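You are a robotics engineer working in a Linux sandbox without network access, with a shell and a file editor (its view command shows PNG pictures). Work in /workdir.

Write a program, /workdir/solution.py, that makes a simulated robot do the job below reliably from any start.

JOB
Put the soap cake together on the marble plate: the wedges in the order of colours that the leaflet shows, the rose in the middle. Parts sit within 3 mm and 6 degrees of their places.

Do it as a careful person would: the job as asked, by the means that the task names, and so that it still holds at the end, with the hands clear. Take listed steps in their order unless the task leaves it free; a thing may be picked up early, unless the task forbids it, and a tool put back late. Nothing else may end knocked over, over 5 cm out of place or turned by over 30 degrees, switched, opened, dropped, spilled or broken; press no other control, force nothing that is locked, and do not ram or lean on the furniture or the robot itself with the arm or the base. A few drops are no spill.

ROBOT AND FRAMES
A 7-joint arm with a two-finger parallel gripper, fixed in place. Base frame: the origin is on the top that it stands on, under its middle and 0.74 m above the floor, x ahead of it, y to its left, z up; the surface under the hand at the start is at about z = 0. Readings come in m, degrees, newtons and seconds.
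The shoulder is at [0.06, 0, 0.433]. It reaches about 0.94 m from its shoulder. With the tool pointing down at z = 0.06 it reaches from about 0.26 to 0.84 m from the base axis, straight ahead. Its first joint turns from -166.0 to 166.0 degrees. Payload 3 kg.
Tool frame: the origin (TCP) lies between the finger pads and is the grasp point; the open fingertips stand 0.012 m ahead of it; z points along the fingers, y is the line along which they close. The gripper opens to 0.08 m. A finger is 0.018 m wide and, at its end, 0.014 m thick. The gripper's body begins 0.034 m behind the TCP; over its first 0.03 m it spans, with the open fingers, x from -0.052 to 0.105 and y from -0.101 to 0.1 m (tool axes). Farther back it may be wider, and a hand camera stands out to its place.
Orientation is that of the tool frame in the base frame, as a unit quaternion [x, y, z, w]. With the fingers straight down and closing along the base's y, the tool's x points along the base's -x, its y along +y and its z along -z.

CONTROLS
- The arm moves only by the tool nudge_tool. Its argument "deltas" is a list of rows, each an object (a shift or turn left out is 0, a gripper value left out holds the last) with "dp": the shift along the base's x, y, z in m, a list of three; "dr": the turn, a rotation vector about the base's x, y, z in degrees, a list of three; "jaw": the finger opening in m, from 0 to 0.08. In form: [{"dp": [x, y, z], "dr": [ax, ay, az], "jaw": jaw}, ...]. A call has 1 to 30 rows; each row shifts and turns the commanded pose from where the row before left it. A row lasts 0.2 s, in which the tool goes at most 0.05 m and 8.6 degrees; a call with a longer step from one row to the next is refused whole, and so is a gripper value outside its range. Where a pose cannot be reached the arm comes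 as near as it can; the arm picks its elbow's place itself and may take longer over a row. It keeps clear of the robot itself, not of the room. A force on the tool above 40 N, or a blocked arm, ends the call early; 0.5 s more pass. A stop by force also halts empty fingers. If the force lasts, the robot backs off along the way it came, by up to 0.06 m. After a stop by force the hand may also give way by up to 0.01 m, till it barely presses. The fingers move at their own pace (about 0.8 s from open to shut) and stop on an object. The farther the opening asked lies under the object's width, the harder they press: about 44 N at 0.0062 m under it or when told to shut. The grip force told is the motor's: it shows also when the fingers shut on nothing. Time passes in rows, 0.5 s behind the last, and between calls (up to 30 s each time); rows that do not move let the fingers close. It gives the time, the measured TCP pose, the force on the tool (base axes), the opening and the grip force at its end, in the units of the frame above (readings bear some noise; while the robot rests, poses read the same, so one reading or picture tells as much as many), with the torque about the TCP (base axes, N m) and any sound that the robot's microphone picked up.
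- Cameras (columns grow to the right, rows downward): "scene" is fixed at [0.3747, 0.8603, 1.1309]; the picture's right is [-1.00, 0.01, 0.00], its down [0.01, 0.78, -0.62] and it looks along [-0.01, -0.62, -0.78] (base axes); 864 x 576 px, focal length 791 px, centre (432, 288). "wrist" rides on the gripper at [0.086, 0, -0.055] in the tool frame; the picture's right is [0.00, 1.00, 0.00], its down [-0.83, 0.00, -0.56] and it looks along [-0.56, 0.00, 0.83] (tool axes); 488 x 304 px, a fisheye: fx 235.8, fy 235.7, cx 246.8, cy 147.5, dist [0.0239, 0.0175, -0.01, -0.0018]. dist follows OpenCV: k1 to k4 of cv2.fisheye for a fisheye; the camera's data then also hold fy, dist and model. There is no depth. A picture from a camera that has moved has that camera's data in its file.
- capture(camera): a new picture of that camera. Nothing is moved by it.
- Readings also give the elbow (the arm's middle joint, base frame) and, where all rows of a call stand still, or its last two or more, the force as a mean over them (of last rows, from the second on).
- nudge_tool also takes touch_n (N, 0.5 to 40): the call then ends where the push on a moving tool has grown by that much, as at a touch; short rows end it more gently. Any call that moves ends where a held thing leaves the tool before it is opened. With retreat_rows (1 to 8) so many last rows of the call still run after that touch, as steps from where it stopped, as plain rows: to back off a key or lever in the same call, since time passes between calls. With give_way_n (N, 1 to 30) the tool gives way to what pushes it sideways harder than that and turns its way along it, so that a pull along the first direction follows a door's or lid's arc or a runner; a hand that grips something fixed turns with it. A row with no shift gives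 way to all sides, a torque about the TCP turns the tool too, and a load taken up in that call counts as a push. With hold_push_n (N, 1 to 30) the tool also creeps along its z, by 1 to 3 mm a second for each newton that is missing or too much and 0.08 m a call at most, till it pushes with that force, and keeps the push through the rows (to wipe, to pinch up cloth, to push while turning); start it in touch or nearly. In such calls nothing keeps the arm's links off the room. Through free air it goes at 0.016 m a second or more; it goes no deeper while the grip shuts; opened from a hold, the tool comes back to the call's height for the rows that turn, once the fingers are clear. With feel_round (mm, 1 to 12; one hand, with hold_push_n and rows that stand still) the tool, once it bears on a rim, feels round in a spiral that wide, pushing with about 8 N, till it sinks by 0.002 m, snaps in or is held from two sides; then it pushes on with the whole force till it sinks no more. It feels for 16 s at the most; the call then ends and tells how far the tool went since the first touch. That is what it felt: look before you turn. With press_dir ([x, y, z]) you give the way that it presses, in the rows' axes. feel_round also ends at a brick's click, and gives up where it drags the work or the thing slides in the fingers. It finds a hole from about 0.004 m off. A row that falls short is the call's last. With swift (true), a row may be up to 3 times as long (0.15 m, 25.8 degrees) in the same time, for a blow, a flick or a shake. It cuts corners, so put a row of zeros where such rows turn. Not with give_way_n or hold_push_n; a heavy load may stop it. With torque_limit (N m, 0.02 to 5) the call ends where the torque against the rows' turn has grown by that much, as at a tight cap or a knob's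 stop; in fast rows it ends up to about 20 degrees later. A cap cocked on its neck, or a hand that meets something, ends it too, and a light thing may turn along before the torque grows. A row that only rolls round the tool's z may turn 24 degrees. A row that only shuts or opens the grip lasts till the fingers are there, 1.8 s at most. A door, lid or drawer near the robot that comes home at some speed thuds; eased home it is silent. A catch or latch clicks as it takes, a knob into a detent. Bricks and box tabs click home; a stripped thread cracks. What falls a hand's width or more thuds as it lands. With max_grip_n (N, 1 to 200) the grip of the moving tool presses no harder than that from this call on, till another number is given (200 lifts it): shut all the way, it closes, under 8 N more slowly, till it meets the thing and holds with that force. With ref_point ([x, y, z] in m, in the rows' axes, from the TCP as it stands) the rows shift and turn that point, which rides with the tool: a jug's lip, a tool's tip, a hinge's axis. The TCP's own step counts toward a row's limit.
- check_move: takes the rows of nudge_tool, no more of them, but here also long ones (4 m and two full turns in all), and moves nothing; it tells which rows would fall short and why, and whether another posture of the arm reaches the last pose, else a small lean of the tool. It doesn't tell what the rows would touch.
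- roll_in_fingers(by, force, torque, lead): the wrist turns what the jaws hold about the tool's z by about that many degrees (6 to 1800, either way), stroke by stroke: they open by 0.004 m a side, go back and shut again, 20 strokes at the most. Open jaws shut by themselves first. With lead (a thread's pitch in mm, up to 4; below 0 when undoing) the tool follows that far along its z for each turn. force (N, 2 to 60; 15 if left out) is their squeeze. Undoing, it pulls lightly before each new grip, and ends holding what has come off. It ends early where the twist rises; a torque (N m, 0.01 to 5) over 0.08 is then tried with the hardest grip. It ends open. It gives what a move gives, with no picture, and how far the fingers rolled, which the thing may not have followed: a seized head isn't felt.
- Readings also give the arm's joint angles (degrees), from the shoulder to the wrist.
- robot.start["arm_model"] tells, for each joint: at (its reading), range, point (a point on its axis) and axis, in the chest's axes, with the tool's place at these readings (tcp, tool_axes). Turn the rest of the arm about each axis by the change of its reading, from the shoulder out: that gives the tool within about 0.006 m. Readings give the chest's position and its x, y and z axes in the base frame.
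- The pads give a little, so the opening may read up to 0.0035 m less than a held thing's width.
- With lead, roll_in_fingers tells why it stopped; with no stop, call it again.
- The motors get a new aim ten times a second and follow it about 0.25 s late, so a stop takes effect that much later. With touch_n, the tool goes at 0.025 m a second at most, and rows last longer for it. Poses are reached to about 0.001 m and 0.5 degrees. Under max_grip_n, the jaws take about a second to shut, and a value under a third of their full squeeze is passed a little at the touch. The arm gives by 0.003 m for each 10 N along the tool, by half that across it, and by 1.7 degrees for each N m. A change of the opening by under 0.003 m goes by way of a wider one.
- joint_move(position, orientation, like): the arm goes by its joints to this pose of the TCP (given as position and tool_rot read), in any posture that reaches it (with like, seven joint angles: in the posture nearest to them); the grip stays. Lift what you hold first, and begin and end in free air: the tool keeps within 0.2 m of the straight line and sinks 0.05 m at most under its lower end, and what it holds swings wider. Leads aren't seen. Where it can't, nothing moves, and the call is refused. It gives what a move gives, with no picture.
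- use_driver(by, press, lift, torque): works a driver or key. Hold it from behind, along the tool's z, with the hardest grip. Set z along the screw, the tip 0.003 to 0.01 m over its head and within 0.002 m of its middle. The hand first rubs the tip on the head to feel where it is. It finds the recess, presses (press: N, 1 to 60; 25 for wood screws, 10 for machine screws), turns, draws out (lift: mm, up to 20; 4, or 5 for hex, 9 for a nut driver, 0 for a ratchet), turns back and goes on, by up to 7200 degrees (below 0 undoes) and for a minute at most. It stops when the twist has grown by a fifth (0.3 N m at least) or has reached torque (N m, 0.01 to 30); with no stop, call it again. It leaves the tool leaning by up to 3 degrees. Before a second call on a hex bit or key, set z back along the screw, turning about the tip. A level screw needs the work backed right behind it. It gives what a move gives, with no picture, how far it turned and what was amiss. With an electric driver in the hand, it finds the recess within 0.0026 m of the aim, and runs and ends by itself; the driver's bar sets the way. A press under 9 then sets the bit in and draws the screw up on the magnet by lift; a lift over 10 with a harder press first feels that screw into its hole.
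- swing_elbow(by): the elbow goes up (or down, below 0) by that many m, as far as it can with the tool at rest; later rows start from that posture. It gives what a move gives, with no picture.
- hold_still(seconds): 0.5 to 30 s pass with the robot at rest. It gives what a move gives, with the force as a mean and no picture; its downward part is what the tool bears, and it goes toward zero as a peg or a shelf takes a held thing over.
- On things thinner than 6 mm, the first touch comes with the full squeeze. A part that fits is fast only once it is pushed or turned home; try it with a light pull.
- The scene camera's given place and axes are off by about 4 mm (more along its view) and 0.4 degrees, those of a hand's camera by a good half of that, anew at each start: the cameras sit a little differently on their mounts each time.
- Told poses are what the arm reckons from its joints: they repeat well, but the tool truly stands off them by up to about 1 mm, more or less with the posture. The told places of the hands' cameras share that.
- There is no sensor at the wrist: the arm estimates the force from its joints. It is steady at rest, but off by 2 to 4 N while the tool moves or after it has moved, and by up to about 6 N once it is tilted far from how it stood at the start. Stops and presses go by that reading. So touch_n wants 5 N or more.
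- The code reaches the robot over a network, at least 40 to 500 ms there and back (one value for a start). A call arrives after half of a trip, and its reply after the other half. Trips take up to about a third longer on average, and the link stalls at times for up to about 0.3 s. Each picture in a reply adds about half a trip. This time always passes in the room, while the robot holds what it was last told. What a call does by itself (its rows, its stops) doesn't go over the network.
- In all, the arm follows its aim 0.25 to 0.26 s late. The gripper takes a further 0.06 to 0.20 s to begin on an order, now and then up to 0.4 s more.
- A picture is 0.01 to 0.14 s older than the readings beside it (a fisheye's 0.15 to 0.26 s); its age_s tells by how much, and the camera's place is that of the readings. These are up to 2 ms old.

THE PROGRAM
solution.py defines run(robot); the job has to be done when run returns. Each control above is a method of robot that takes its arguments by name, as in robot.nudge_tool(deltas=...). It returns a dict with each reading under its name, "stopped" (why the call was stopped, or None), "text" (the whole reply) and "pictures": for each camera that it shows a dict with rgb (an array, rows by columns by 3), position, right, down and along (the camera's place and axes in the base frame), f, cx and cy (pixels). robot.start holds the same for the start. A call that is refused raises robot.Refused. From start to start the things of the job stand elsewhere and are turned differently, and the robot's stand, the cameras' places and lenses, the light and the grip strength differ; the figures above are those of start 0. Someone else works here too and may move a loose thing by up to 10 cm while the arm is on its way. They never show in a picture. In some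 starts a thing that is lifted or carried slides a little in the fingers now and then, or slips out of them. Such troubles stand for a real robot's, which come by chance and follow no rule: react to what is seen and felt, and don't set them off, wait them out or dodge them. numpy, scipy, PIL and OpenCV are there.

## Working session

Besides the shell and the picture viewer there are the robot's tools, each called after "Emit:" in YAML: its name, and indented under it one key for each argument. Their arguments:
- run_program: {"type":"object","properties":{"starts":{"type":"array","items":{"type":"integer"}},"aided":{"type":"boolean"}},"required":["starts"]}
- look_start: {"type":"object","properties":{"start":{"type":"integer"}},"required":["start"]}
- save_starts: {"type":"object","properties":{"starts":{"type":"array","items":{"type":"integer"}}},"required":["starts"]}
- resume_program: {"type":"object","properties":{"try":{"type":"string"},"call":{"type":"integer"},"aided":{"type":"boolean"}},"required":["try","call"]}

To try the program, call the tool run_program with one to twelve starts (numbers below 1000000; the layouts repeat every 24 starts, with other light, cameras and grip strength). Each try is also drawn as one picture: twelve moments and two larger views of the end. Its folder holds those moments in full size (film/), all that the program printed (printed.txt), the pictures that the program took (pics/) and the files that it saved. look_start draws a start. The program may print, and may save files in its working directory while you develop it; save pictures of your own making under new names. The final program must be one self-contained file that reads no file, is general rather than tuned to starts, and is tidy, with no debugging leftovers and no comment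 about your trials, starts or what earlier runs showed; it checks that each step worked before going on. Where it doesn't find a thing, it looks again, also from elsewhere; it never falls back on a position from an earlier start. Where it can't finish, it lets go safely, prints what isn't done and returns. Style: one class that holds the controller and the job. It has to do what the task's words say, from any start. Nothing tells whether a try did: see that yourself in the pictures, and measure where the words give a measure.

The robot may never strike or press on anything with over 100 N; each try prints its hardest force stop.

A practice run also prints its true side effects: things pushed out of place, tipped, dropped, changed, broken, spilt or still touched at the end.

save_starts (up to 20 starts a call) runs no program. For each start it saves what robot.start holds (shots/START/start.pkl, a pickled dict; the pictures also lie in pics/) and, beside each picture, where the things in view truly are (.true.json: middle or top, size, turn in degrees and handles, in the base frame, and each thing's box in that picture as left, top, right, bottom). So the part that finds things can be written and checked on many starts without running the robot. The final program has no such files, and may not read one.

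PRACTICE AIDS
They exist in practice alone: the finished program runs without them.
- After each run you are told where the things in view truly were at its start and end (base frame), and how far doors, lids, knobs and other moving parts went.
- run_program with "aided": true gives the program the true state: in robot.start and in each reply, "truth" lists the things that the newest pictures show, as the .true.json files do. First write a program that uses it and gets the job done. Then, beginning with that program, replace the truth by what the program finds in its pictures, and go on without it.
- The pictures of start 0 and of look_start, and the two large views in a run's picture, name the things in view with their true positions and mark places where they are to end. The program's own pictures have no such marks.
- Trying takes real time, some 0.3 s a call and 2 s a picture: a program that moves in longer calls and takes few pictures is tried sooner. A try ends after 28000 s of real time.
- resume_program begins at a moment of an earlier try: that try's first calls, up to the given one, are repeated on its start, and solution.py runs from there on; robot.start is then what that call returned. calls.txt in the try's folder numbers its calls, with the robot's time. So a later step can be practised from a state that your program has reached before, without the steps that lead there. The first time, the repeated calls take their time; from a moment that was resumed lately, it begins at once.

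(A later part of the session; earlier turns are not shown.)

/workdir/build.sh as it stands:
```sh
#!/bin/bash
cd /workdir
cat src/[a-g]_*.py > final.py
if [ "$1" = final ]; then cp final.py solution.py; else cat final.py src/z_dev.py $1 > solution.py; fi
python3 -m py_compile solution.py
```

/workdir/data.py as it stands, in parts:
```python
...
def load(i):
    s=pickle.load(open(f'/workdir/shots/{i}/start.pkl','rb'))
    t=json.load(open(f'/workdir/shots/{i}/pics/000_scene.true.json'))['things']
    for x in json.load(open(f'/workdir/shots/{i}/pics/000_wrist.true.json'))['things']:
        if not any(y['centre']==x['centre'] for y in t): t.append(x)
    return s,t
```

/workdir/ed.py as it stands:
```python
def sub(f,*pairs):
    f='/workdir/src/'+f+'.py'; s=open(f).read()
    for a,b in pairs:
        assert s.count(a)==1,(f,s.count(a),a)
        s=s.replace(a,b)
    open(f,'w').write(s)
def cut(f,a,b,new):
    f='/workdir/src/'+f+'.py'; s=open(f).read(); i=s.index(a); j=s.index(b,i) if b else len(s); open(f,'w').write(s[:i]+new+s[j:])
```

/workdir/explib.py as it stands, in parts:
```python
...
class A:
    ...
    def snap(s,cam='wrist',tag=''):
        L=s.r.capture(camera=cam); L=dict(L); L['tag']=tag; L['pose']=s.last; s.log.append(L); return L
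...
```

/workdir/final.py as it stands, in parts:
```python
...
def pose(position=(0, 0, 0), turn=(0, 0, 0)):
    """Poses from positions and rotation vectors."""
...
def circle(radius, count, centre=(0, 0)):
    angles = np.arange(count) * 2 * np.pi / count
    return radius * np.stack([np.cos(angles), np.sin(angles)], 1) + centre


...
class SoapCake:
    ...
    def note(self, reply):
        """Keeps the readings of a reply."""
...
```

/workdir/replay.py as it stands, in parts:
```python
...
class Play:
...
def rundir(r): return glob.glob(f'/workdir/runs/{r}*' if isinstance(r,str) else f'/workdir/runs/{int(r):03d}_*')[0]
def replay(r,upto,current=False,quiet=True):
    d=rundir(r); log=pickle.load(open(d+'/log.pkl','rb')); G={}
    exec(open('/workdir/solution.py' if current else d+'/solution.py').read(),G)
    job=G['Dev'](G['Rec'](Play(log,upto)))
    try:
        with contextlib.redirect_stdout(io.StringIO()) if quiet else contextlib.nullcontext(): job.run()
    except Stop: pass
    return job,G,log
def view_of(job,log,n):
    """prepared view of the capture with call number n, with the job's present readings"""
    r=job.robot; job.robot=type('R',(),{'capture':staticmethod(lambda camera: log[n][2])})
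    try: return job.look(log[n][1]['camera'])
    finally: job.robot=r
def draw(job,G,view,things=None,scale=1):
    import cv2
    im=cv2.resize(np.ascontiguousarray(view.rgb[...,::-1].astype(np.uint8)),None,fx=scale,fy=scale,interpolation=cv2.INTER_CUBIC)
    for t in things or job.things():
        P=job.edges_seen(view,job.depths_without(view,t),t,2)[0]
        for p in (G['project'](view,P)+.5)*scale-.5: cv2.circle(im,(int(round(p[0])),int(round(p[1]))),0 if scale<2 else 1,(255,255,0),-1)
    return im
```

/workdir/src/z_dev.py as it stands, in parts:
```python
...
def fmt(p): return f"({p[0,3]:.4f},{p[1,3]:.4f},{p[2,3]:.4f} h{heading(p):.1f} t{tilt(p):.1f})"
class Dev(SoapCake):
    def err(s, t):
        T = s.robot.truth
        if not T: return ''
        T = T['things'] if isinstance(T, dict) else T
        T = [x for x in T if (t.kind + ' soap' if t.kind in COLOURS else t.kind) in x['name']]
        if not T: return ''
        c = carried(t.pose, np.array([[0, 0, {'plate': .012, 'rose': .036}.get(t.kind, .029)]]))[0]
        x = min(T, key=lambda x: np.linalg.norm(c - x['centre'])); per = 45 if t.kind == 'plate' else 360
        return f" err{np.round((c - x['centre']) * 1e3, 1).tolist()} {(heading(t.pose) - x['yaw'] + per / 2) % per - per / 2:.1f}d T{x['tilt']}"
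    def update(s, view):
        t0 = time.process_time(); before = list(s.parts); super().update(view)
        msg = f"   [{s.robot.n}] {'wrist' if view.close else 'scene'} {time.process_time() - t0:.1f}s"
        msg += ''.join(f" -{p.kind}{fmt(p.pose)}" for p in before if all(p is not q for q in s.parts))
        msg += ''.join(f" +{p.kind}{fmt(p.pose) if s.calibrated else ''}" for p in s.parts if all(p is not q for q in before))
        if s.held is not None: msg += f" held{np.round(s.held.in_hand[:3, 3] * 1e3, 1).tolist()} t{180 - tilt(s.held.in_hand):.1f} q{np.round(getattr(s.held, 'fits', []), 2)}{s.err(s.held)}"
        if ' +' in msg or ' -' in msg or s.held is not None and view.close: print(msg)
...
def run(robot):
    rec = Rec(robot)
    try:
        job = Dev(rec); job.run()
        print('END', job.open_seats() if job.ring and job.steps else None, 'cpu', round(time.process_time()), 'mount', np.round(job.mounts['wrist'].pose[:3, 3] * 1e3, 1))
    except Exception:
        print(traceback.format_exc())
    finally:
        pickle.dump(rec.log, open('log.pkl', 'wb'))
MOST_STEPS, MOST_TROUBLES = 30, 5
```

Emit:
run_program:
  starts: [5,1,3]
  aided: true

```text
start 5: the program ran to its end; ended at 612 s after 302 calls; force stops 0; side effects: none; picture: runs/016_start5/film.png
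truly, at the start (base frame, m): marble plate middle [0.459, 0.396, 0.012], turned 43.0 degrees; pink soap wedge middle [0.613, 0.656, 0.029], turned -89.0 degrees; purple soap wedge middle [0.369, 0.149, 0.029], turned -120.0 degrees; yellow soap wedge middle [0.632, 0.504, 0.029], turned -116.0 degrees; black soap wedge middle [0.271, 0.039, 0.029], turned -91.0 degrees; pink soap wedge middle [0.263, 0.352, 0.029], turned -126.0 degrees; purple soap wedge middle [0.61, 0.239, 0.029], turned 162.0 degrees; yellow soap wedge middle [0.339, 0.259, 0.029], turned -176.0 degrees; black soap wedge middle [0.727, 0.488, 0.029], turned -48.0 degrees; soap rose middle [0.565, 0.103, 0.036], turned 131.0 degrees; soap cake leaflet middle [0.264, 0.585, 0.133], turned 45.0 degrees
truly, at the end (base frame, m): marble plate middle [0.459, 0.396, 0.012], turned 43.0 degrees; pink soap wedge middle [0.494, 0.358, 0.045], turned -48.0 degrees; purple soap wedge middle [0.512, 0.395, 0.045], turned -3.0 degrees; yellow soap wedge middle [0.422, 0.361, 0.045], turned -138.0 degrees; black soap wedge middle [0.456, 0.344, 0.045], turned -93.0 degrees; pink soap wedge middle [0.424, 0.434, 0.045], turned 133.0 degrees; purple soap wedge middle [0.407, 0.399, 0.045], turned 178.0 degrees; yellow soap wedge middle [0.498, 0.433, 0.045], turned 43.0 degrees; black soap wedge middle [0.462, 0.449, 0.045], turned 87.0 degrees; soap rose middle [0.46, 0.397, 0.052], turned 134.0 degrees; soap cake leaflet middle [0.264, 0.585, 0.133], turned 45.0 degrees
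True open 0.060 q=[20, 16, 8, 162, 129, -3, -100]
   gap 0.0477 in hand[-1.5, -0.0, 32.8]
   [214] wrist 1.5s held[-1.5, -0.0, 32.8] t0.3 q[0.89 0.89] err[1.2, 0.2, -0.4] 0.2d T0
   in 5 off [ 0.6 -0.2 -0.1]
REL [217] black (0.4579,0.3442,0.0162 h-92.7 t0.3) F=[-0.5, -3.5, -1.2] clock 443.4
   seat black 5 [0.8  0.85] err[1.4, 0.5, 0.4] 0.4d T0
PICK [225] black (0.7282,0.4887,-0.0006 h-47.8 t0.0) err[1.2, 0.6, -0.6] 0.2d T0 tilt 30 seat=False open 0.060 q=[38, 61, -1, 79, 17, 10, -20]
   gap 0.0477 in hand[17.5, -0.0, 30.0]
   [239] wrist 1.3s held[16.6, 0.0, 29.5] t28.2 q[0.73 0.79] err[0.8, 1.3, 0.7] 0.1d T0
Looking again: the way down to the table was not free.
   [243] scene 0.1s held[16.6, 0.0, 29.5] t28.2 q[0.73 0.79] err[3.1, 4.5, 15.1] -1.2d T0
   [244] wrist 1.2s held[20.9, -0.2, 26.2] t30.5 q[0.35 0.52 0.51 0.41] err[1.2, 0.7, 16.0] -1.1d T0
   [247] wrist 1.5s held[26.9, -0.2, 40.3] t28.0 q[0.55 0.54 0.79 0.75] err[1.0, 1.2, 0.0] -1.1d T2
REL [249] black (0.5504,0.2191,0.0002 h-30.2 t0.3) F=[-3.7, -0.7, 1.2] clock 506.3
PICK [256] black (0.5517,0.2182,-0.0004 h-29.3 t0.0) err[0.7, 1.2, -0.4] -0.3d T0 tilt 0 seat=True open 0.060 q=[22, 31, 2, 128, -2, 21, -35]
   gap 0.0477 in hand[-0.2, -0.0, 32.2]
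   [266] wrist 1.1s held[-0.3, -0.1, 31.4] t0.6 q[0.69 0.8 ] err[-0.1, -0.2, 0.0] 0.2d T0
   in 1 off [-0.1  0.5 -0.2]
REL [269] black (0.4616,0.4491,0.0161 h87.4 t0.1) F=[-3.2, -1.3, -0.5] clock 549.3
   seat black 1 [0.71 0.67] err[-0.1, -0.3, 0.3] 0.4d T0
PICK [276] rose (0.5658,0.1028,0.0007 h-0.0 t0.0) err[0.8, -0.2, 0.7] -131.0d T0 tilt 0 seat=True open 0.053 q=[7, 24, 4, 133, -4, 23, -166]
   gap 0.039 in hand[-0.3, 0.0, 62.0]
   [287] wrist 0.8s held[-0.3, -0.0, 62.0] t0.0 q[0.78 0.77] err[0.3, -0.5, 1.4] -131.3d T1
   in 8 off [0.5 0.6 1.2]
REL [290] rose (0.4600,0.3969,0.0170 h2.2 t0.1) F=[-0.7, -1.0, 0.3] clock 591.8
   seat rose 8 [0.52 0.66] err[-0.4, -0.8, -0.1] -91.6d T0
   seat pink 6 [0.87 0.66] err[0.6, 0.5, 0.2] 0.4d T0
   seat yellow 4 [0.77 0.8 ] err[-0.9, 0.8, 0.2] 0.4d T0
   seat purple 7 [0.82 0.77] err[-0.5, -0.5, 0.2] 0.4d T0
   seat yellow 0 [0.89 0.92] err[-0.1, -1.1, 0.2] -0.6d T0
   seat purple 3 [0.87 0.67] err[0.6, 0.2, 0.2] -0.6d T0
   seat rose 8 [0.51 0.7 ] err[-0.5, -0.1, 0.2] -91.6d T0
   seat black 5 [0.76 0.76] err[1.2, 0.9, 0.2] 0.4d T0
   seat black 1 [0.83 0.73] err[-0.1, -0.2, 0.2] 0.4d T0
   seat pink 2 [0.88 0.76] err[0.5, 1.3, 0.2] -0.6d T0
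The cake is put together.
END [] cpu 99 mount [ 85.1   0.  -57.7]

start 1: the program ran to its end; ended at 792 s after 423 calls; force stops 0; side effects: none; picture: runs/016_start1/film.png
truly, at the start (base frame, m): marble plate middle [0.542, 0.135, 0.012], turned -4.0 degrees; pink soap wedge middle [0.587, -0.048, 0.029], turned -172.0 degrees; purple soap wedge middle [0.233, 0.244, 0.029], turned 124.0 degrees; yellow soap wedge middle [0.57, -0.151, 0.029], turned -96.0 degrees; black soap wedge middle [0.44, -0.115, 0.029], turned 32.0 degrees; pink soap wedge middle [0.352, 0.045, 0.029], turned 166.0 degrees; purple soap wedge middle [0.776, 0.267, 0.029], turned 88.0 degrees; yellow soap wedge middle [0.738, 0.124, 0.029], turned 16.0 degrees; black soap wedge middle [0.908, 0.061, 0.029], turned -89.0 degrees; soap rose middle [0.255, -0.007, 0.036], turned -126.0 degrees
truly, at the end (base frame, m): marble plate middle [0.542, 0.135, 0.012], turned -4.0 degrees; pink soap wedge middle [0.537, 0.083, 0.045], turned -94.0 degrees; purple soap wedge middle [0.576, 0.096, 0.045], turned -49.0 degrees; yellow soap wedge middle [0.49, 0.139, 0.045], turned 175.0 degrees; black soap wedge middle [0.581, 0.169, 0.045], turned 40.0 degrees; pink soap wedge middle [0.546, 0.187, 0.045], turned 86.0 degrees; purple soap wedge middle [0.508, 0.175, 0.045], turned 131.0 degrees; yellow soap wedge middle [0.594, 0.13, 0.045], turned -5.0 degrees; black soap wedge middle [0.502, 0.101, 0.045], turned -140.0 degrees; soap rose middle [0.542, 0.135, 0.052], turned -126.0 degrees; soap cake leaflet middle [0.507, 0.367, 0.133], turned 1.0 degrees
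rr[0.4, -0.9, 0.0] -0.7d T0
   seat purple 7 [0.82 0.67] err[-0.2, -1.4, -0.0] -0.7d T0
   seat yellow 4 [0.89 0.81] err[0.3, -0.5, 0.0] 0.3d T0
   seat pink 6 [0.78 0.61] err[0.9, -0.6, -0.0] -0.7d T0
   seat rose None [0.42 0.66] err[1.9, -0.2, 4.2] 121.3d T0
   seat rose None [0.46 0.71] err[-1.2, -1.6, 3.9] 123.8d T0
   seat black 1 [0.77 0.69] err[0.8, -1.1, 0.0] 0.3d T0
   seat purple 3 [0.87 0.68] err[0.5, -1.1, 0.0] -0.7d T0
   seat yellow 0 [0.92 0.83] err[-0.0, -0.0, -0.0] 0.3d T0
   seat black 5 [0.76 0.65] err[0.5, -0.4, -0.0] 0.3d T0
   seat rose None [0.56 0.65] err[-0.6, -2.1, 3.5] 136.2d T0
PICK [368] rose (0.5419,0.1306,0.0196 h10.2 t3.7) err[-0.6, -2.1, 3.5] 136.2d T0 tilt 4 seat=False open 0.053 q=[22, 21, -6, 133, 2, 30, -13]
   seat rose None [0.58 0.73] err[-0.3, -1.2, 3.0] 121.3d T0
Looking again: the rose part is no longer where it was.
   seat rose None [0.55 0.75] err[-0.4, -1.3, 2.9] 112.7d T0
   seat rose None [0.56 0.69] err[0.1, -1.3, 3.9] 122.8d T0
PICK [377] rose (0.5432,0.1332,0.0199 h-3.2 t2.0) err[0.1, -1.3, 3.9] 122.8d T0 tilt 2 seat=False open 0.053 q=[18, 20, -2, 136, 2, 24, -18]
   seat rose None [0.46 0.73] err[-0.3, -1.5, 3.2] 120.6d T0
   gap 0.0392 in hand[1.2, 0.0, 62.9]
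   [387] wrist 1.4s held[4.6, 0.1, 58.3] t2.0 q[0.48 0.55 0.36 0.27] err[-2.8, -4.9, 7.5] 120.9d T1
REL [389] rose (0.5502,-0.0796,0.0071 h-0.1 t0.2) F=[0.5, -0.2, -0.6] clock 733.8
PICK [396] rose (0.5523,-0.0759,0.0004 h-0.1 t0.0) err[-0.7, -0.9, 0.4] 121.9d T0 tilt 0 seat=True open 0.053 q=[-12, 22, 3, 137, -3, 21, -52]
   gap 0.0386 in hand[0.7, -0.0, 61.6]
   [407] wrist 0.8s held[0.4, -0.3, 61.3] t0.8 q[0.59 0.79] err[-0.5, -1.7, 0.9] 122.5d T0
   in 8 off [0.4 0.1 1.2]
REL [410] rose (0.5425,0.1338,0.0174 h-4.6 t0.4) F=[-1.0, -0.7, 2.1] clock 770.5
   seat rose 8 [0.65 0.72] err[-0.0, -0.7, 0.1] 121.3d T0
   seat pink 2 [0.87 0.81] err[0.6, -0.6, -0.0] -0.7d T0
   seat purple 7 [0.8  0.64] err[-0.1, -1.1, -0.0] -0.7d T0
   seat yellow 4 [0.88 0.8 ] err[0.5, -0.2, -0.0] 0.3d T0
   seat pink 6 [0.79 0.64] err[1.0, -0.3, -0.0] -0.7d T0
   seat rose None [0.39 0.69] err[2.1, 0.2, 4.0] 119.9d T0
   seat rose 8 [0.53 0.7 ] err[0.3, -0.4, -0.0] 121.3d T0
   seat black 1 [0.81 0.69] err[1.0, -0.8, -0.0] 0.3d T0
   seat purple 3 [0.84 0.69] err[0.7, -0.8, -0.0] -0.7d T0
   seat yellow 0 [0.91 0.82] err[0.1, 0.3, -0.0] 0.3d T0
   seat black 5 [0.79 0.65] err[0.6, -0.1, -0.0] 0.3d T0
The cake is put together.
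END [] cpu 162 mount [ 86.   -2.3 -53.7]

start 3: the program ran to its end; ended at 478 s after 260 calls; force stops 0; side effects: none; picture: runs/016_start3/film.png
truly, at the start (base frame, m): marble plate middle [0.43, -0.303, 0.012], turned -177.0 degrees; pink soap wedge middle [0.252, -0.272, 0.029], turned 129.0 degrees; purple soap wedge middle [0.824, -0.218, 0.029], turned 88.0 degrees; yellow soap wedge middle [0.366, -0.095, 0.029], turned 121.0 degrees; black soap wedge middle [0.717, -0.32, 0.029], turned -80.0 degrees; pink soap wedge middle [0.723, -0.121, 0.029], turned 61.0 degrees; purple soap wedge middle [0.087, -0.235, 0.029], turned -58.0 degrees; yellow soap wedge middle [0.631, -0.255, 0.029], turned -144.0 degrees; black soap wedge middle [0.184, -0.417, 0.029], turned 2.0 degrees; soap rose middle [0.53, -0.146, 0.036], turned -8.0 degrees; soap cake leaflet middle [0.457, -0.542, 0.133], turned -180.0 degrees
truly, at the end (base frame, m): marble plate middle [0.43, -0.303, 0.012], turned -177.0 degrees; pink soap wedge middle [0.433, -0.356, 0.045], turned -87.0 degrees; purple soap wedge middle [0.392, -0.269, 0.045], turned 138.0 degrees; yellow soap wedge middle [0.379, -0.306, 0.045], turned -177.0 degrees; black soap wedge middle [0.395, -0.342, 0.045], turned -133.0 degrees; pink soap wedge middle [0.428, -0.251, 0.045], turned 93.0 degrees; purple soap wedge middle [0.469, -0.339, 0.045], turned -42.0 degrees; yellow soap wedge middle [0.483, -0.301, 0.045], turned 2.0 degrees; black soap wedge middle [0.466, -0.264, 0.045], turned 48.0 degrees; soap rose middle [0.431, -0.304, 0.052], turned -6.0 degrees; soap cake leaflet middle [0.457, -0.542, 0.133], turned -180.0 degrees
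   in 0 off [ 1.2 -0.1  0.6]
REL [155] yellow (0.3796,-0.3055,0.0163 h-177.2 t0.5) F=[0.1, -0.1, -1.7] clock 287.2
   seat yellow 0 [0.92 0.7 ] err[-0.6, 0.1, -0.2] -0.4d T0
PICK [162] yellow (0.6313,-0.2552,0.0001 h-144.7 t0.1) err[0.4, -0.2, 0.1] -0.7d T0 tilt 0 seat=True open 0.060 q=[-24, 41, 0, 108, 0, 31, -150]
   gap 0.0478 in hand[0.5, 0.0, 31.9]
   [174] wrist 1.6s held[0.5, 0.0, 31.9] t0.3 q[0.9  0.89] err[0.4, 0.0, -0.6] -0.1d T0
   in 4 off [0.4 0.4 0.4]
REL [179] yellow (0.4833,-0.3011,0.0160 h2.4 t0.3) F=[-0.5, -3.0, -1.7] clock 335.2
   seat yellow 4 [0.93 0.65] err[-0.2, -0.6, -0.2] 0.6d T0
PICK [187] black (0.7172,-0.3200,-0.0004 h-80.2 t0.0) err[0.2, 0.0, -0.4] -0.2d T0 tilt 0 seat=True open 0.060 q=[-25, 56, -1, 77, 1, 46, -36]
   gap 0.0478 in hand[-0.2, -0.0, 32.1]
   [199] wrist 1.3s held[-0.3, -0.2, 31.3] t1.4 q[0.8  0.89] err[0.2, -0.1, 0.1] 0.6d T0
   in 1 off [0.2 0.3 0.5]
REL [203] black (0.3955,-0.3421,0.0167 h-132.3 t0.4) F=[0.5, 1.2, -1.3] clock 376.7
   seat black 1 [0.78 0.63] err[0.3, -0.4, 0.4] 0.6d T0
PICK [210] black (0.1847,-0.4170,-0.0004 h1.8 t0.0) err[0.7, 0.1, -0.4] -0.2d T0 tilt 0 seat=True open 0.060 q=[-60, 22, -10, 147, 18, 11, 2]
   gap 0.0478 in hand[-0.7, 0.0, 32.7]
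   [221] wrist 1.4s held[-1.0, -0.1, 32.0] t1.1 q[0.81 0.96] err[0.5, -0.8, 0.1] -0.5d T0
   in 5 off [0.6 0.3 0.7]
REL [226] black (0.4668,-0.2649,0.0163 h47.4 t0.0) F=[-2.6, 0.8, -1.2] clock 417.8
   seat black 5 [0.84 0.66] err[-0.0, -1.2, -0.3] -0.4d T0
PICK [233] rose (0.5300,-0.1455,0.0006 h-0.0 t0.0) err[-0.0, 0.5, 0.6] 8.0d T0 tilt 0 seat=True open 0.053 q=[-25, 22, 7, 138, -7, 21, 33]
   gap 0.0394 in hand[0.5, 0.0, 61.3]
   [244] wrist 0.8s held[0.5, 0.0, 61.3] t0.4 q[0.85 0.84] err[-0.1, -0.3, 1.3] 8.4d T0
   in 8 off [0.1 0.1 1.3]
REL [247] rose (0.4306,-0.3038,0.0173 h2.4 t0.4) F=[-2.1, -1.1, -1.4] clock 455.8
   seat rose 8 [0.59 0.69] err[-0.1, 0.5, 0.1] -171.4d T0
   seat pink 6 [0.88 0.76] err[0.3, -0.6, 0.1] -0.4d T0
   seat yellow 0 [0.86 0.78] err[-0.2, 0.1, 0.1] -0.4d T0
   seat purple 7 [0.74 0.75] err[0.3, 0.5, 0.1] -0.4d T0
   seat yellow 4 [0.84 0.76] err[-0.3, -0.1, 0.1] 0.6d T0
   seat pink 2 [0.88 0.75] err[0.1, 0.6, 0.1] -0.4d T0
   seat purple 3 [0.91 0.92] err[0.1, 0.4, 0.1] -0.4d T0
   seat black 1 [0.81 0.7 ] err[0.7, 0.1, 0.1] 0.6d T0
   seat rose 8 [0.48 0.65] err[-0.3, 0.5, 0.1] -171.4d T0
   seat black 5 [0.79 0.68] err[-0.2, -1.1, 0.1] -0.4d T0
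The cake is put together.
END [] cpu 68 mount [ 83.   -0.5 -51.1]
```

```bash
cd /workdir && grep -v "^   seat\|^   in \|^   gap" runs/016_start1/printed.txt | cut -c1-170 | head -70; cat > t17.py <<'E'
from replay import *
import cv2
job,G,log=replay('016_start3',260)
caps=[n for n,(nm,k,rep) in enumerate(log) if nm=='capture' and k['camera']=='wrist' and n>243]
print(caps)
pickle.dump((job.mounts['wrist'].pose,job.plate.pose,[(p.kind,p.pose,p.seat) for p in job.parts]),open('st3.pkl','wb'))
ims=[]
for n in caps[:4]:
    m=max(i for i in range(n) if log[i][0]!='capture'); job.note(log[m][2])
    v=view_of(job,log,n)
    rose=[p for p in job.parts if p.kind=='rose']
    im=draw(job,G,v,rose,3)
    for s in job.shapes['rose'].solids[1:2]:
        for p in (G['project'](v,G['carried'](rose[0].pose,s.corners))+.5)*3-.5: cv2.circle(im,(int(p[0]),int(p[1])),2,(0,255,0),-1)
    c=(G['project'](v,rose[0].pose[:3,3]+(0,0,.04))*3).astype(int)
    im=cv2.copyMakeBorder(im,300,300,300,300,cv2.BORDER_CONSTANT)
    ims.append(im[c[1]+50:c[1]+550,c[0]:c[0]+600])
cv2.imwrite('v/a.png',np.vstack([np.hstack(ims[:2]),np.hstack(ims[2:4])]))
E
python3 t17.py
```

```text
   [2] scene 2.4s +yellow +purple +pink +purple +yellow +pink +rose +black +black
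PLATE [21] (0.5421,0.1341,0.0000 h-4.7 t0.1) err[0.1, -0.9, 0.0] -0.7d T0 leaflet True None
PICK [24] pink (0.5866,-0.0482,-0.0000 h-172.0 t0.0) err[-0.4, -0.2, -0.0] 0.0d T0 tilt 0 seat=True open 0.060 q=[-2, 30, -3, 130, 4, 20, 74]
   [35] wrist 1.1s held[0.3, -0.3, 31.0] t0.4 q[0.87 0.9 ] err[0.4, -0.5, 0.2] 0.1d T0
REL [40] pink (0.5377,0.0818,0.0162 h-94.7 t0.3) F=[-1.6, -0.4, 2.1] clock 78.3
PICK [47] pink (0.3521,0.0451,-0.0003 h165.9 t0.0) err[0.1, 0.1, -0.3] -0.1d T0 tilt 0 seat=True open 0.060 q=[-14, 15, 6, 164, -66, 2, -17]
   [58] wrist 1.9s held[0.5, -0.1, 31.8] t0.4 q[0.89 0.89] err[0.2, -0.2, -0.1] -0.4d T0
REL [61] pink (0.5460,0.1866,0.0167 h85.5 t0.3) F=[0.1, -2.0, 3.8] clock 118.8
PICK [70] purple (0.7771,0.2656,-0.0003 h87.8 t0.1) err[1.1, -1.4, -0.3] -0.2d T0 tilt 0 seat=True open 0.060 q=[16, 64, 6, 63, -7, 54, 25]
   [78] stopped: stopped in row 8: the held thing left the tool; the commanded pose is now the measured one F=[-0.4, 0.9, 1.1]
Looking again: the part slipped out of the fingers.
   [79] scene 1.8s +purple(0.7733,0.2618,-0.0001 h97.0 t0.0)
PICK [80] purple (0.7725,0.2636,-0.0002 h97.0 t0.0) err[0.5, -1.4, -0.2] -0.0d T0 tilt 0 seat=True open 0.060 q=[17, 64, 6, 62, -6, 54, 25]
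   [94] wrist 2.0s held[0.0, -0.3, 31.8] t0.0 q[0.77 0.9 ] err[1.2, -0.5, -0.6] -0.9d T0
REL [97] purple (0.5087,0.1747,0.0159 h130.2 t0.1) F=[-0.1, -0.6, 1.6] clock 181.6
PICK [104] purple (0.2328,0.2446,-0.0006 h124.1 t0.0) err[-0.2, 0.6, -0.6] 0.1d T0 tilt 0 seat=True open 0.030 q=[28, 7, 18, 170, -31, 4, 14]
   [117] wrist 2.3s held[0.9, -6.8, 63.6] t2.2 q[0.43 0.5  0.41 0.31] err[-1.0, -4.6, -6.3] -5.7d T0
REL [120] purple (0.5764,0.0940,0.0160 h-49.8 t0.2) F=[-2.2, -0.3, 4.6] clock 224.9
PICK [127] purple (0.5810,0.0969,0.0215 h-41.8 t10.2) err[1.5, -0.6, 1.1] 1.2d T7 tilt 10 seat=False open 0.060 q=[47, 32, -34, 130, 56, 27, 100]
Looking again: the purple part is no longer where it was.
PICK [134] purple (0.5772,0.0982,0.0200 h-43.5 t8.1) err[0.3, -0.4, -0.3] -0.5d T7 tilt 8 seat=False open 0.060 q=[45, 33, -27, 132, 65, 17, 92]
   [144] wrist 0.8s held[0.2, 0.0, 31.4] t0.5 q[0.91 0.89] err[-0.7, -0.5, 0.2] -0.3d T0
REL [146] purple (0.5497,-0.0495,0.0002 h-29.8 t0.3) F=[-1.5, 0.7, 2.8] clock 275.1
PICK [153] purple (0.5500,-0.0495,-0.0001 h-30.0 t0.0) err[-0.1, -0.5, -0.1] 0.0d T0 tilt 0 seat=True open 0.060 q=[10, 28, -13, 136, 19, 18, 101]
   [166] wrist 3.0s held[-0.0, -0.1, 31.5] t0.2 q[0.88 0.89] err[-0.5, -0.8, -0.0] -0.7d T0
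REL [171] purple (0.5760,0.0952,0.0162 h-49.7 t0.4) F=[-0.6, -0.4, 2.4] clock 322.9
PICK [178] yellow (0.7388,0.1239,-0.0004 h15.7 t0.0) err[0.8, -0.1, -0.4] -0.3d T0 tilt 0 seat=True open 0.060 q=[5, 49, 6, 91, -8, 40, -90]
   [186] stopped: stopped in row 8: the held thing left the tool; the commanded pose is now the measured one F=[-0.3, 0.0, 1.2]
Looking again: the part slipped out of the fingers.
   [187] scene 1.8s +yellow(0.7353,0.1253,-0.0000 h29.4 t0.0)
PICK [191] yellow (0.7351,0.1262,-0.0002 h29.6 t0.0) err[0.1, -0.8, -0.2] -0.4d T0 tilt 0 seat=True open 0.060 q=[2, 50, 10, 91, -12, 40, -102]
   [202] wrist 2.5s held[-0.1, -0.4, 31.5] t0.4 q[0.78 0.9 ] err[-0.0, -0.4, 0.5] 0.3d T0
REL [207] yellow (0.5941,0.1300,0.0162 h-4.7 t0.5) F=[-0.6, -1.0, 2.7] clock 399.0
PICK [214] yellow (0.5700,-0.1521,-0.0001 h-95.9 t0.0) err[0.0, -1.1, -0.1] 0.1d T0 tilt 0 seat=True open 0.060 q=[-10, 30, -6, 129, 8, 21, -16]
   [225] wrist 2.5s held[-0.6, -0.2, 31.8] t0.7 q[0.85 0.89] err[-0.0, -1.0, 0.1] 0.2d T0
REL [228] yellow (0.4900,0.1384,0.0159 h175.2 t0.1) F=[-2.7, 0.4, 2.3] clock 439.1
PICK [236] black (0.4400,-0.1158,-0.0003 h32.1 t0.0) err[0.0, -0.8, -0.3] 0.1d T0 tilt 0 seat=True open 0.060 q=[-14, 19, -2, 154, 6, 7, 37]
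   [247] wrist 2.4s held[-0.9, -0.1, 32.8] t0.6 q[0.58 0.68 0.17 0.03] err[0.2, -1.4, -0.7] 0.1d T1
REL [252] black (0.5822,0.1676,0.0158 h40.1 t0.0) F=[-0.5, 0.3, 2.4] clock 482.8
PICK [260] black (0.9091,0.0608,-0.0005 h-88.9 t0.0) err[1.1, -0.2, -0.5] 0.1d T0 tilt 30 seat=False open 0.060 q=[-8, 67, 14, 70, -38, 16, 27]
   [274] wrist 1.3s held[10.7, 0.0, 34.2] t28.3 q[0.83 0.84] err[1.6, 0.3, -0.6] -1.0d T1
REL [276] black (0.5498,-0.1096,0.0003 h-90.0 t0.2) F=[-2.4, -0.2, 6.4] clock 526.0
PICK [285] black (0.5483,-0.1099,-0.0005 h-89.9 t0.0) err[0.4, -0.9, -0.5] 0.1d T0 tilt 0 seat=True open 0.060 q=[-6, 28, -5, 135, 8, 18, -19]
   [293] stopped: the held thing left the tool; the commanded pose is now the measured one F=[1.0, 0.1, 0.6]
Looking again: the part slipped out of the fingers.
   [294] scene 1.6s +black(0.5730,-0.0421,-0.0001 h-134.5 t0.0)
PLATE [310] (0.5421,0.1343,-0.0001 h-4.7 t0.1) err[0.1, -0.7, -0.1] -0.7d T0 leaflet True None
PICK [313] black (0.5746,-0.0430,-0.0005 h-134.2 t0.0) err[0.6, -1.0, -0.5] -0.2d T0 tilt 0 seat=True open 0.060 q=[-4, 29, 0, 132, 1, 19, 39]
   [324] wrist 1.4s held[-0.2, -0.2, 30.8] t0.9 q[0.81 0.82] err[-0.0, -0.8, 0.6] 0.1d T0
REL [327] black (0.5026,0.1003,0.0166 h-139.9 t0.1) F=[0.8, 0.8, 1.8] clock 624.2
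PICK [336] rose (0.2538,-0.0072,0.0004 h-0.0 t0.0) err[-1.2, -0.2, 0.4] 126.0d T0 tilt 0 seat=True open 0.053 q=[-20, 10, 29, 162, 149, -10, -96]
   [349] wrist 0.7s held[0.7, -0.2, 60.8] t0.9 q[0.72 0.75] err[-0.3, 0.3, 1.7] 125.5d T1
REL [352] rose (0.5424,0.1343,0.0171 h-4.6 t0.3) F=[1.1, -1.6, 3.0] clock 671.1
PICK [368] rose (0.5419,0.1306,0.0196 h10.2 t3.7) err[-0.6, -2.1, 3.5] 136.2d T0 tilt 4 seat=False open 0.053 q=[22, 21, -6, 133, 2, 30, -13]
Looking again: the rose part is no longer where it was.
PICK [377] rose (0.5432,0.1332,0.0199 h-3.2 t2.0) err[0.1, -1.3, 3.9] 122.8d T0 tilt 2 seat=False open 0.053 q=[18, 20, -2, 136, 2, 24, -18]
   [387] wrist 1.4s held[4.6, 0.1, 58.3] t2.0 q[0.48 0.55 0.36 0.27] err[-2.8, -4.9, 7.5] 120.9d T1
REL [389] rose (0.5502,-0.0796,0.0071 h-0.1 t0.2) F=[0.5, -0.2, -0.6] clock 733.8
PICK [396] rose (0.5523,-0.0759,0.0004 h-0.1 t0.0) err[-0.7, -0.9, 0.4] 121.9d T0 tilt 0 seat=True open 0.053 q=[-12, 22, 3, 137, -3, 21, -52]
   [407] wrist 0.8s held[0.4, -0.3, 61.3] t0.8 q[0.59 0.79] err[-0.5, -1.7, 0.9] 122.5d T0
REL [410] rose (0.5425,0.1338,0.0174 h-4.6 t0.4) F=[-1.0, -0.7, 2.1] clock 770.5
The cake is put together.
END [] cpu 162 mount [ 86.   -2.3 -53.7]
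[244, 250, 255, 259]
```

View /workdir/v/a.png

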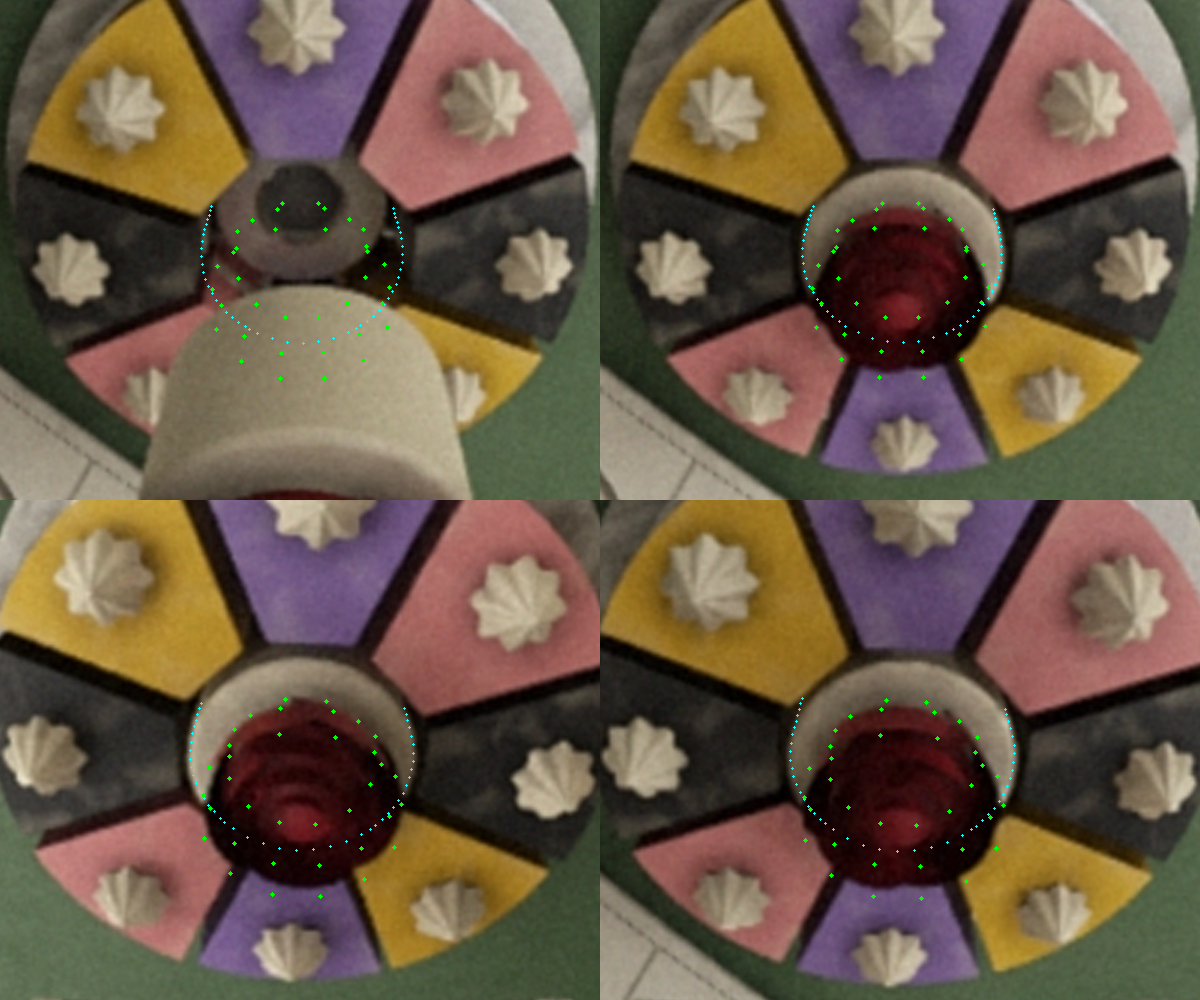

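```bash
cd /workdir && cat > slides.py <<'E'
import pickle,sys,glob,numpy as np
from scipy.spatial.transform import Rotation as R
for d in [g for a in sys.argv[1:] for g in sorted(glob.glob(f'runs/{a}*'))]:
    log=pickle.load(open(d+'/log.pkl','rb')); last=None; lifts=0
    for n,(nm,k,rep) in enumerate(log):
        if isinstance(rep,str) or nm in('capture','start') or not rep.get('truth'): continue
        T=rep['truth']; T=T['things'] if isinstance(T,dict) else T
        p=np.array(rep['position']); M=R.from_quat(rep['tool_rot']).as_matrix()
        held=rep['grasp_force']>3 and rep['finger_gap']>0.012
        if not held:
            if last is not None and rep['finger_gap']<0.012:
                x=min([x for x in T if x['name']==last[2]],key=lambda x:np.linalg.norm(x['centre']-p))
                print(d,n,nm,'SLIP',last[2],p,'->',x['centre'],x['tilt'])
            last=None; continue
        x=min([x for x in T if 'wedge' in x['name'] or 'rose' in x['name']],key=lambda x:np.linalg.norm(x['centre']-p))
        rel=M.T@(x['centre']-p)*1e3; tl=np.degrees(np.arccos(-M[2,2]))
        if last is None: lifts+=1
        elif np.linalg.norm(rel-last[0])>2.5: print(d,n,nm,'slide',x['name'],last[0].round(1),'->',rel.round(1),'tilt',last[1],'->',x['tilt'],'tool',round(tl),'z',p[2],rep['wrist_force'])
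        last=(rel,x['tilt'],x['name'])
    print(d,'lifts',lifts)
E
python3 slides.py 010 012 014 016; cat > t18.py <<'E'
from replay import *
import cv2
ims=[]
for r,n in (('016_start1',117),('016_start5',244)):
    job,G,log=replay(r,n)
    v=view_of(job,log,n)
    ims.append(draw(job,G,v,[job.held],3)[200:860,420:1060])
cv2.imwrite('v/a.png',np.hstack(ims))
E
python3 t18.py
```

```text
runs/010_start2 lifts 7
runs/012_start0 lifts 3
runs/012_start2 lifts 7
runs/014_start0 lifts 5
runs/014_start5 259 nudge_tool SLIP black soap wedge [0.7105 0.4718 0.1259] -> [0.719, 0.481, 0.029] 0
runs/014_start5 366 nudge_tool SLIP soap rose [0.5488 0.0997 0.1555] -> [0.548, 0.101, 0.036] 0
runs/014_start5 lifts 18
runs/016_start1 78 nudge_tool SLIP purple soap wedge [0.7778 0.2661 0.1266] -> [0.772, 0.265, 0.029] 0
runs/016_start1 186 nudge_tool SLIP yellow soap wedge [0.7383 0.1243 0.1266] -> [0.735, 0.127, 0.029] 0
runs/016_start1 293 joint_move SLIP black soap wedge [0.5166 0.0728 0.1406] -> [0.581, 0.169, 0.045] 0
runs/016_start1 lifts 17
runs/016_start3 lifts 10
runs/016_start5 71 nudge_tool slide pink soap wedge [15.9  3.9 28.1] -> [17.5  3.8 25.9] tilt 5 -> 0 tool 45 z 0.0597 [-3.0, -2.2, 4.1]
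runs/016_start5 241 nudge_tool slide black soap wedge [ 3.8 -0.3  3.6] -> [14.9  0.4 14.1] tilt 2 -> 0 tool 28 z 0.0485 [-2.4, -1.1, -1.2]
runs/016_start5 lifts 11/workdir/slides.py:16: RuntimeWarning: invalid value encountered in arccos
  rel=M.T@(x['centre']-p)*1e3; tl=np.degrees(np.arccos(-M[2,2]))
```

View /workdir/v/a.png

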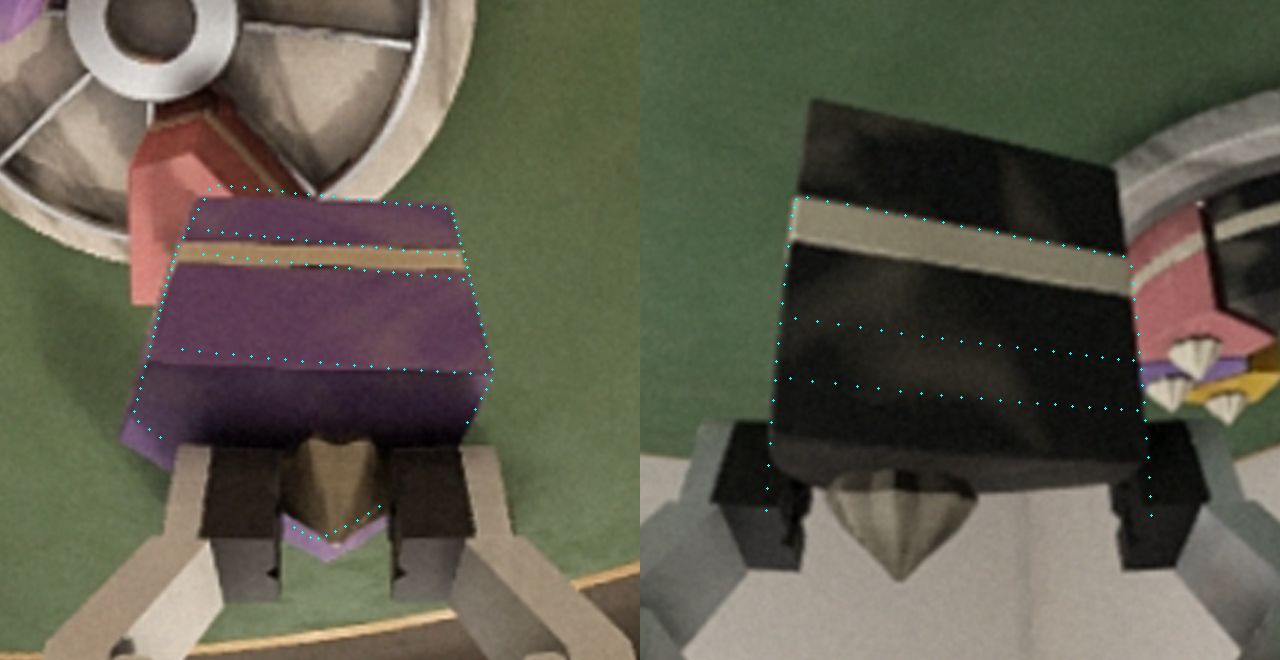

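```bash
cd /workdir && python3 - <<'E'
from ed import *
sub('z_dev',('class Dev(SoapCake):\n','''def snap(s):
    d = {k: v for k, v in s.__dict__.items() if k not in ('robot', 'shapes', 'overview')}
    if s.leaflet is not None: d['leaflet'] = Record(**{k: v for k, v in s.leaflet.__dict__.items() if k != 'view'})
    return pickle.dumps(d)
STATES = {}
class Dev(SoapCake):
    def look(s, camera):
        STATES[s.robot.n + 1] = snap(s); return super().look(camera)
'''),("        pickle.dump(rec.log, open('log.pkl', 'wb'))","        pickle.dump(rec.log, open('log.pkl', 'wb')); pickle.dump(STATES, open('states.pkl', 'wb'))"))
E
cat > bench.py <<'E'
"""at(run, n): (job with the current code, in the state before capture n; its view)."""
import os,pickle,cv2
from replay import *
G={}; exec(open('/workdir/final.py').read()+open('/workdir/src/z_dev.py').read(),G)
globals().update({k:v for k,v in G.items() if not k.startswith('__') and k not in ('run','Rec')})
_c={}
def logs(r):
    if r not in _c:
        d=rundir(r); log=pickle.load(open(d+'/log.pkl','rb'))
        if not os.path.exists(d+'/states.pkl'):
            H={}; exec(open(d+'/solution.py').read(),H); S={}; ol=H['Dev'].look
            def look(s,camera): S[s.robot.n+1]=G['snap'](s); return ol(s,camera)
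            H['Dev'].look=look; job=H['Dev'](H['Rec'](Play(log,10**6)))
            try:
                with contextlib.redirect_stdout(io.StringIO()): job.run()
            except Stop: pass
            pickle.dump(S,open(d+'/states.pkl','wb'))
        _c[r]=log,pickle.load(open(d+'/states.pkl','rb')),G['Dev'](G['Rec'](Play(log,0)))
    return _c[r]
def at(r,n):
    log,S,job=logs(r); job.__dict__.update(pickle.loads(S[n])); job.robot.truth=log[n][2].get('truth'); job.robot.n=n
    r0=job.robot; job.robot=type('R',(),{'capture':staticmethod(lambda camera: log[n][2])})
    v=G['SoapCake'].look(job,log[n][1]['camera']); job.robot=r0
    return job,v
def caps(r,camera='wrist'):
    log,S,_=logs(r); return [n for n in S if n<len(log) and log[n][1]['camera']==camera]
if __name__=='__main__':
    import sys
    for r in sys.argv[1:]: logs(r)
E
./build.sh; (python3 bench.py 016_start1 & python3 bench.py 016_start5 016_start3; wait); ls runs/016*/states.pkl
```

```text
runs/016_start1/states.pkl
runs/016_start3/states.pkl
runs/016_start5/states.pkl
```

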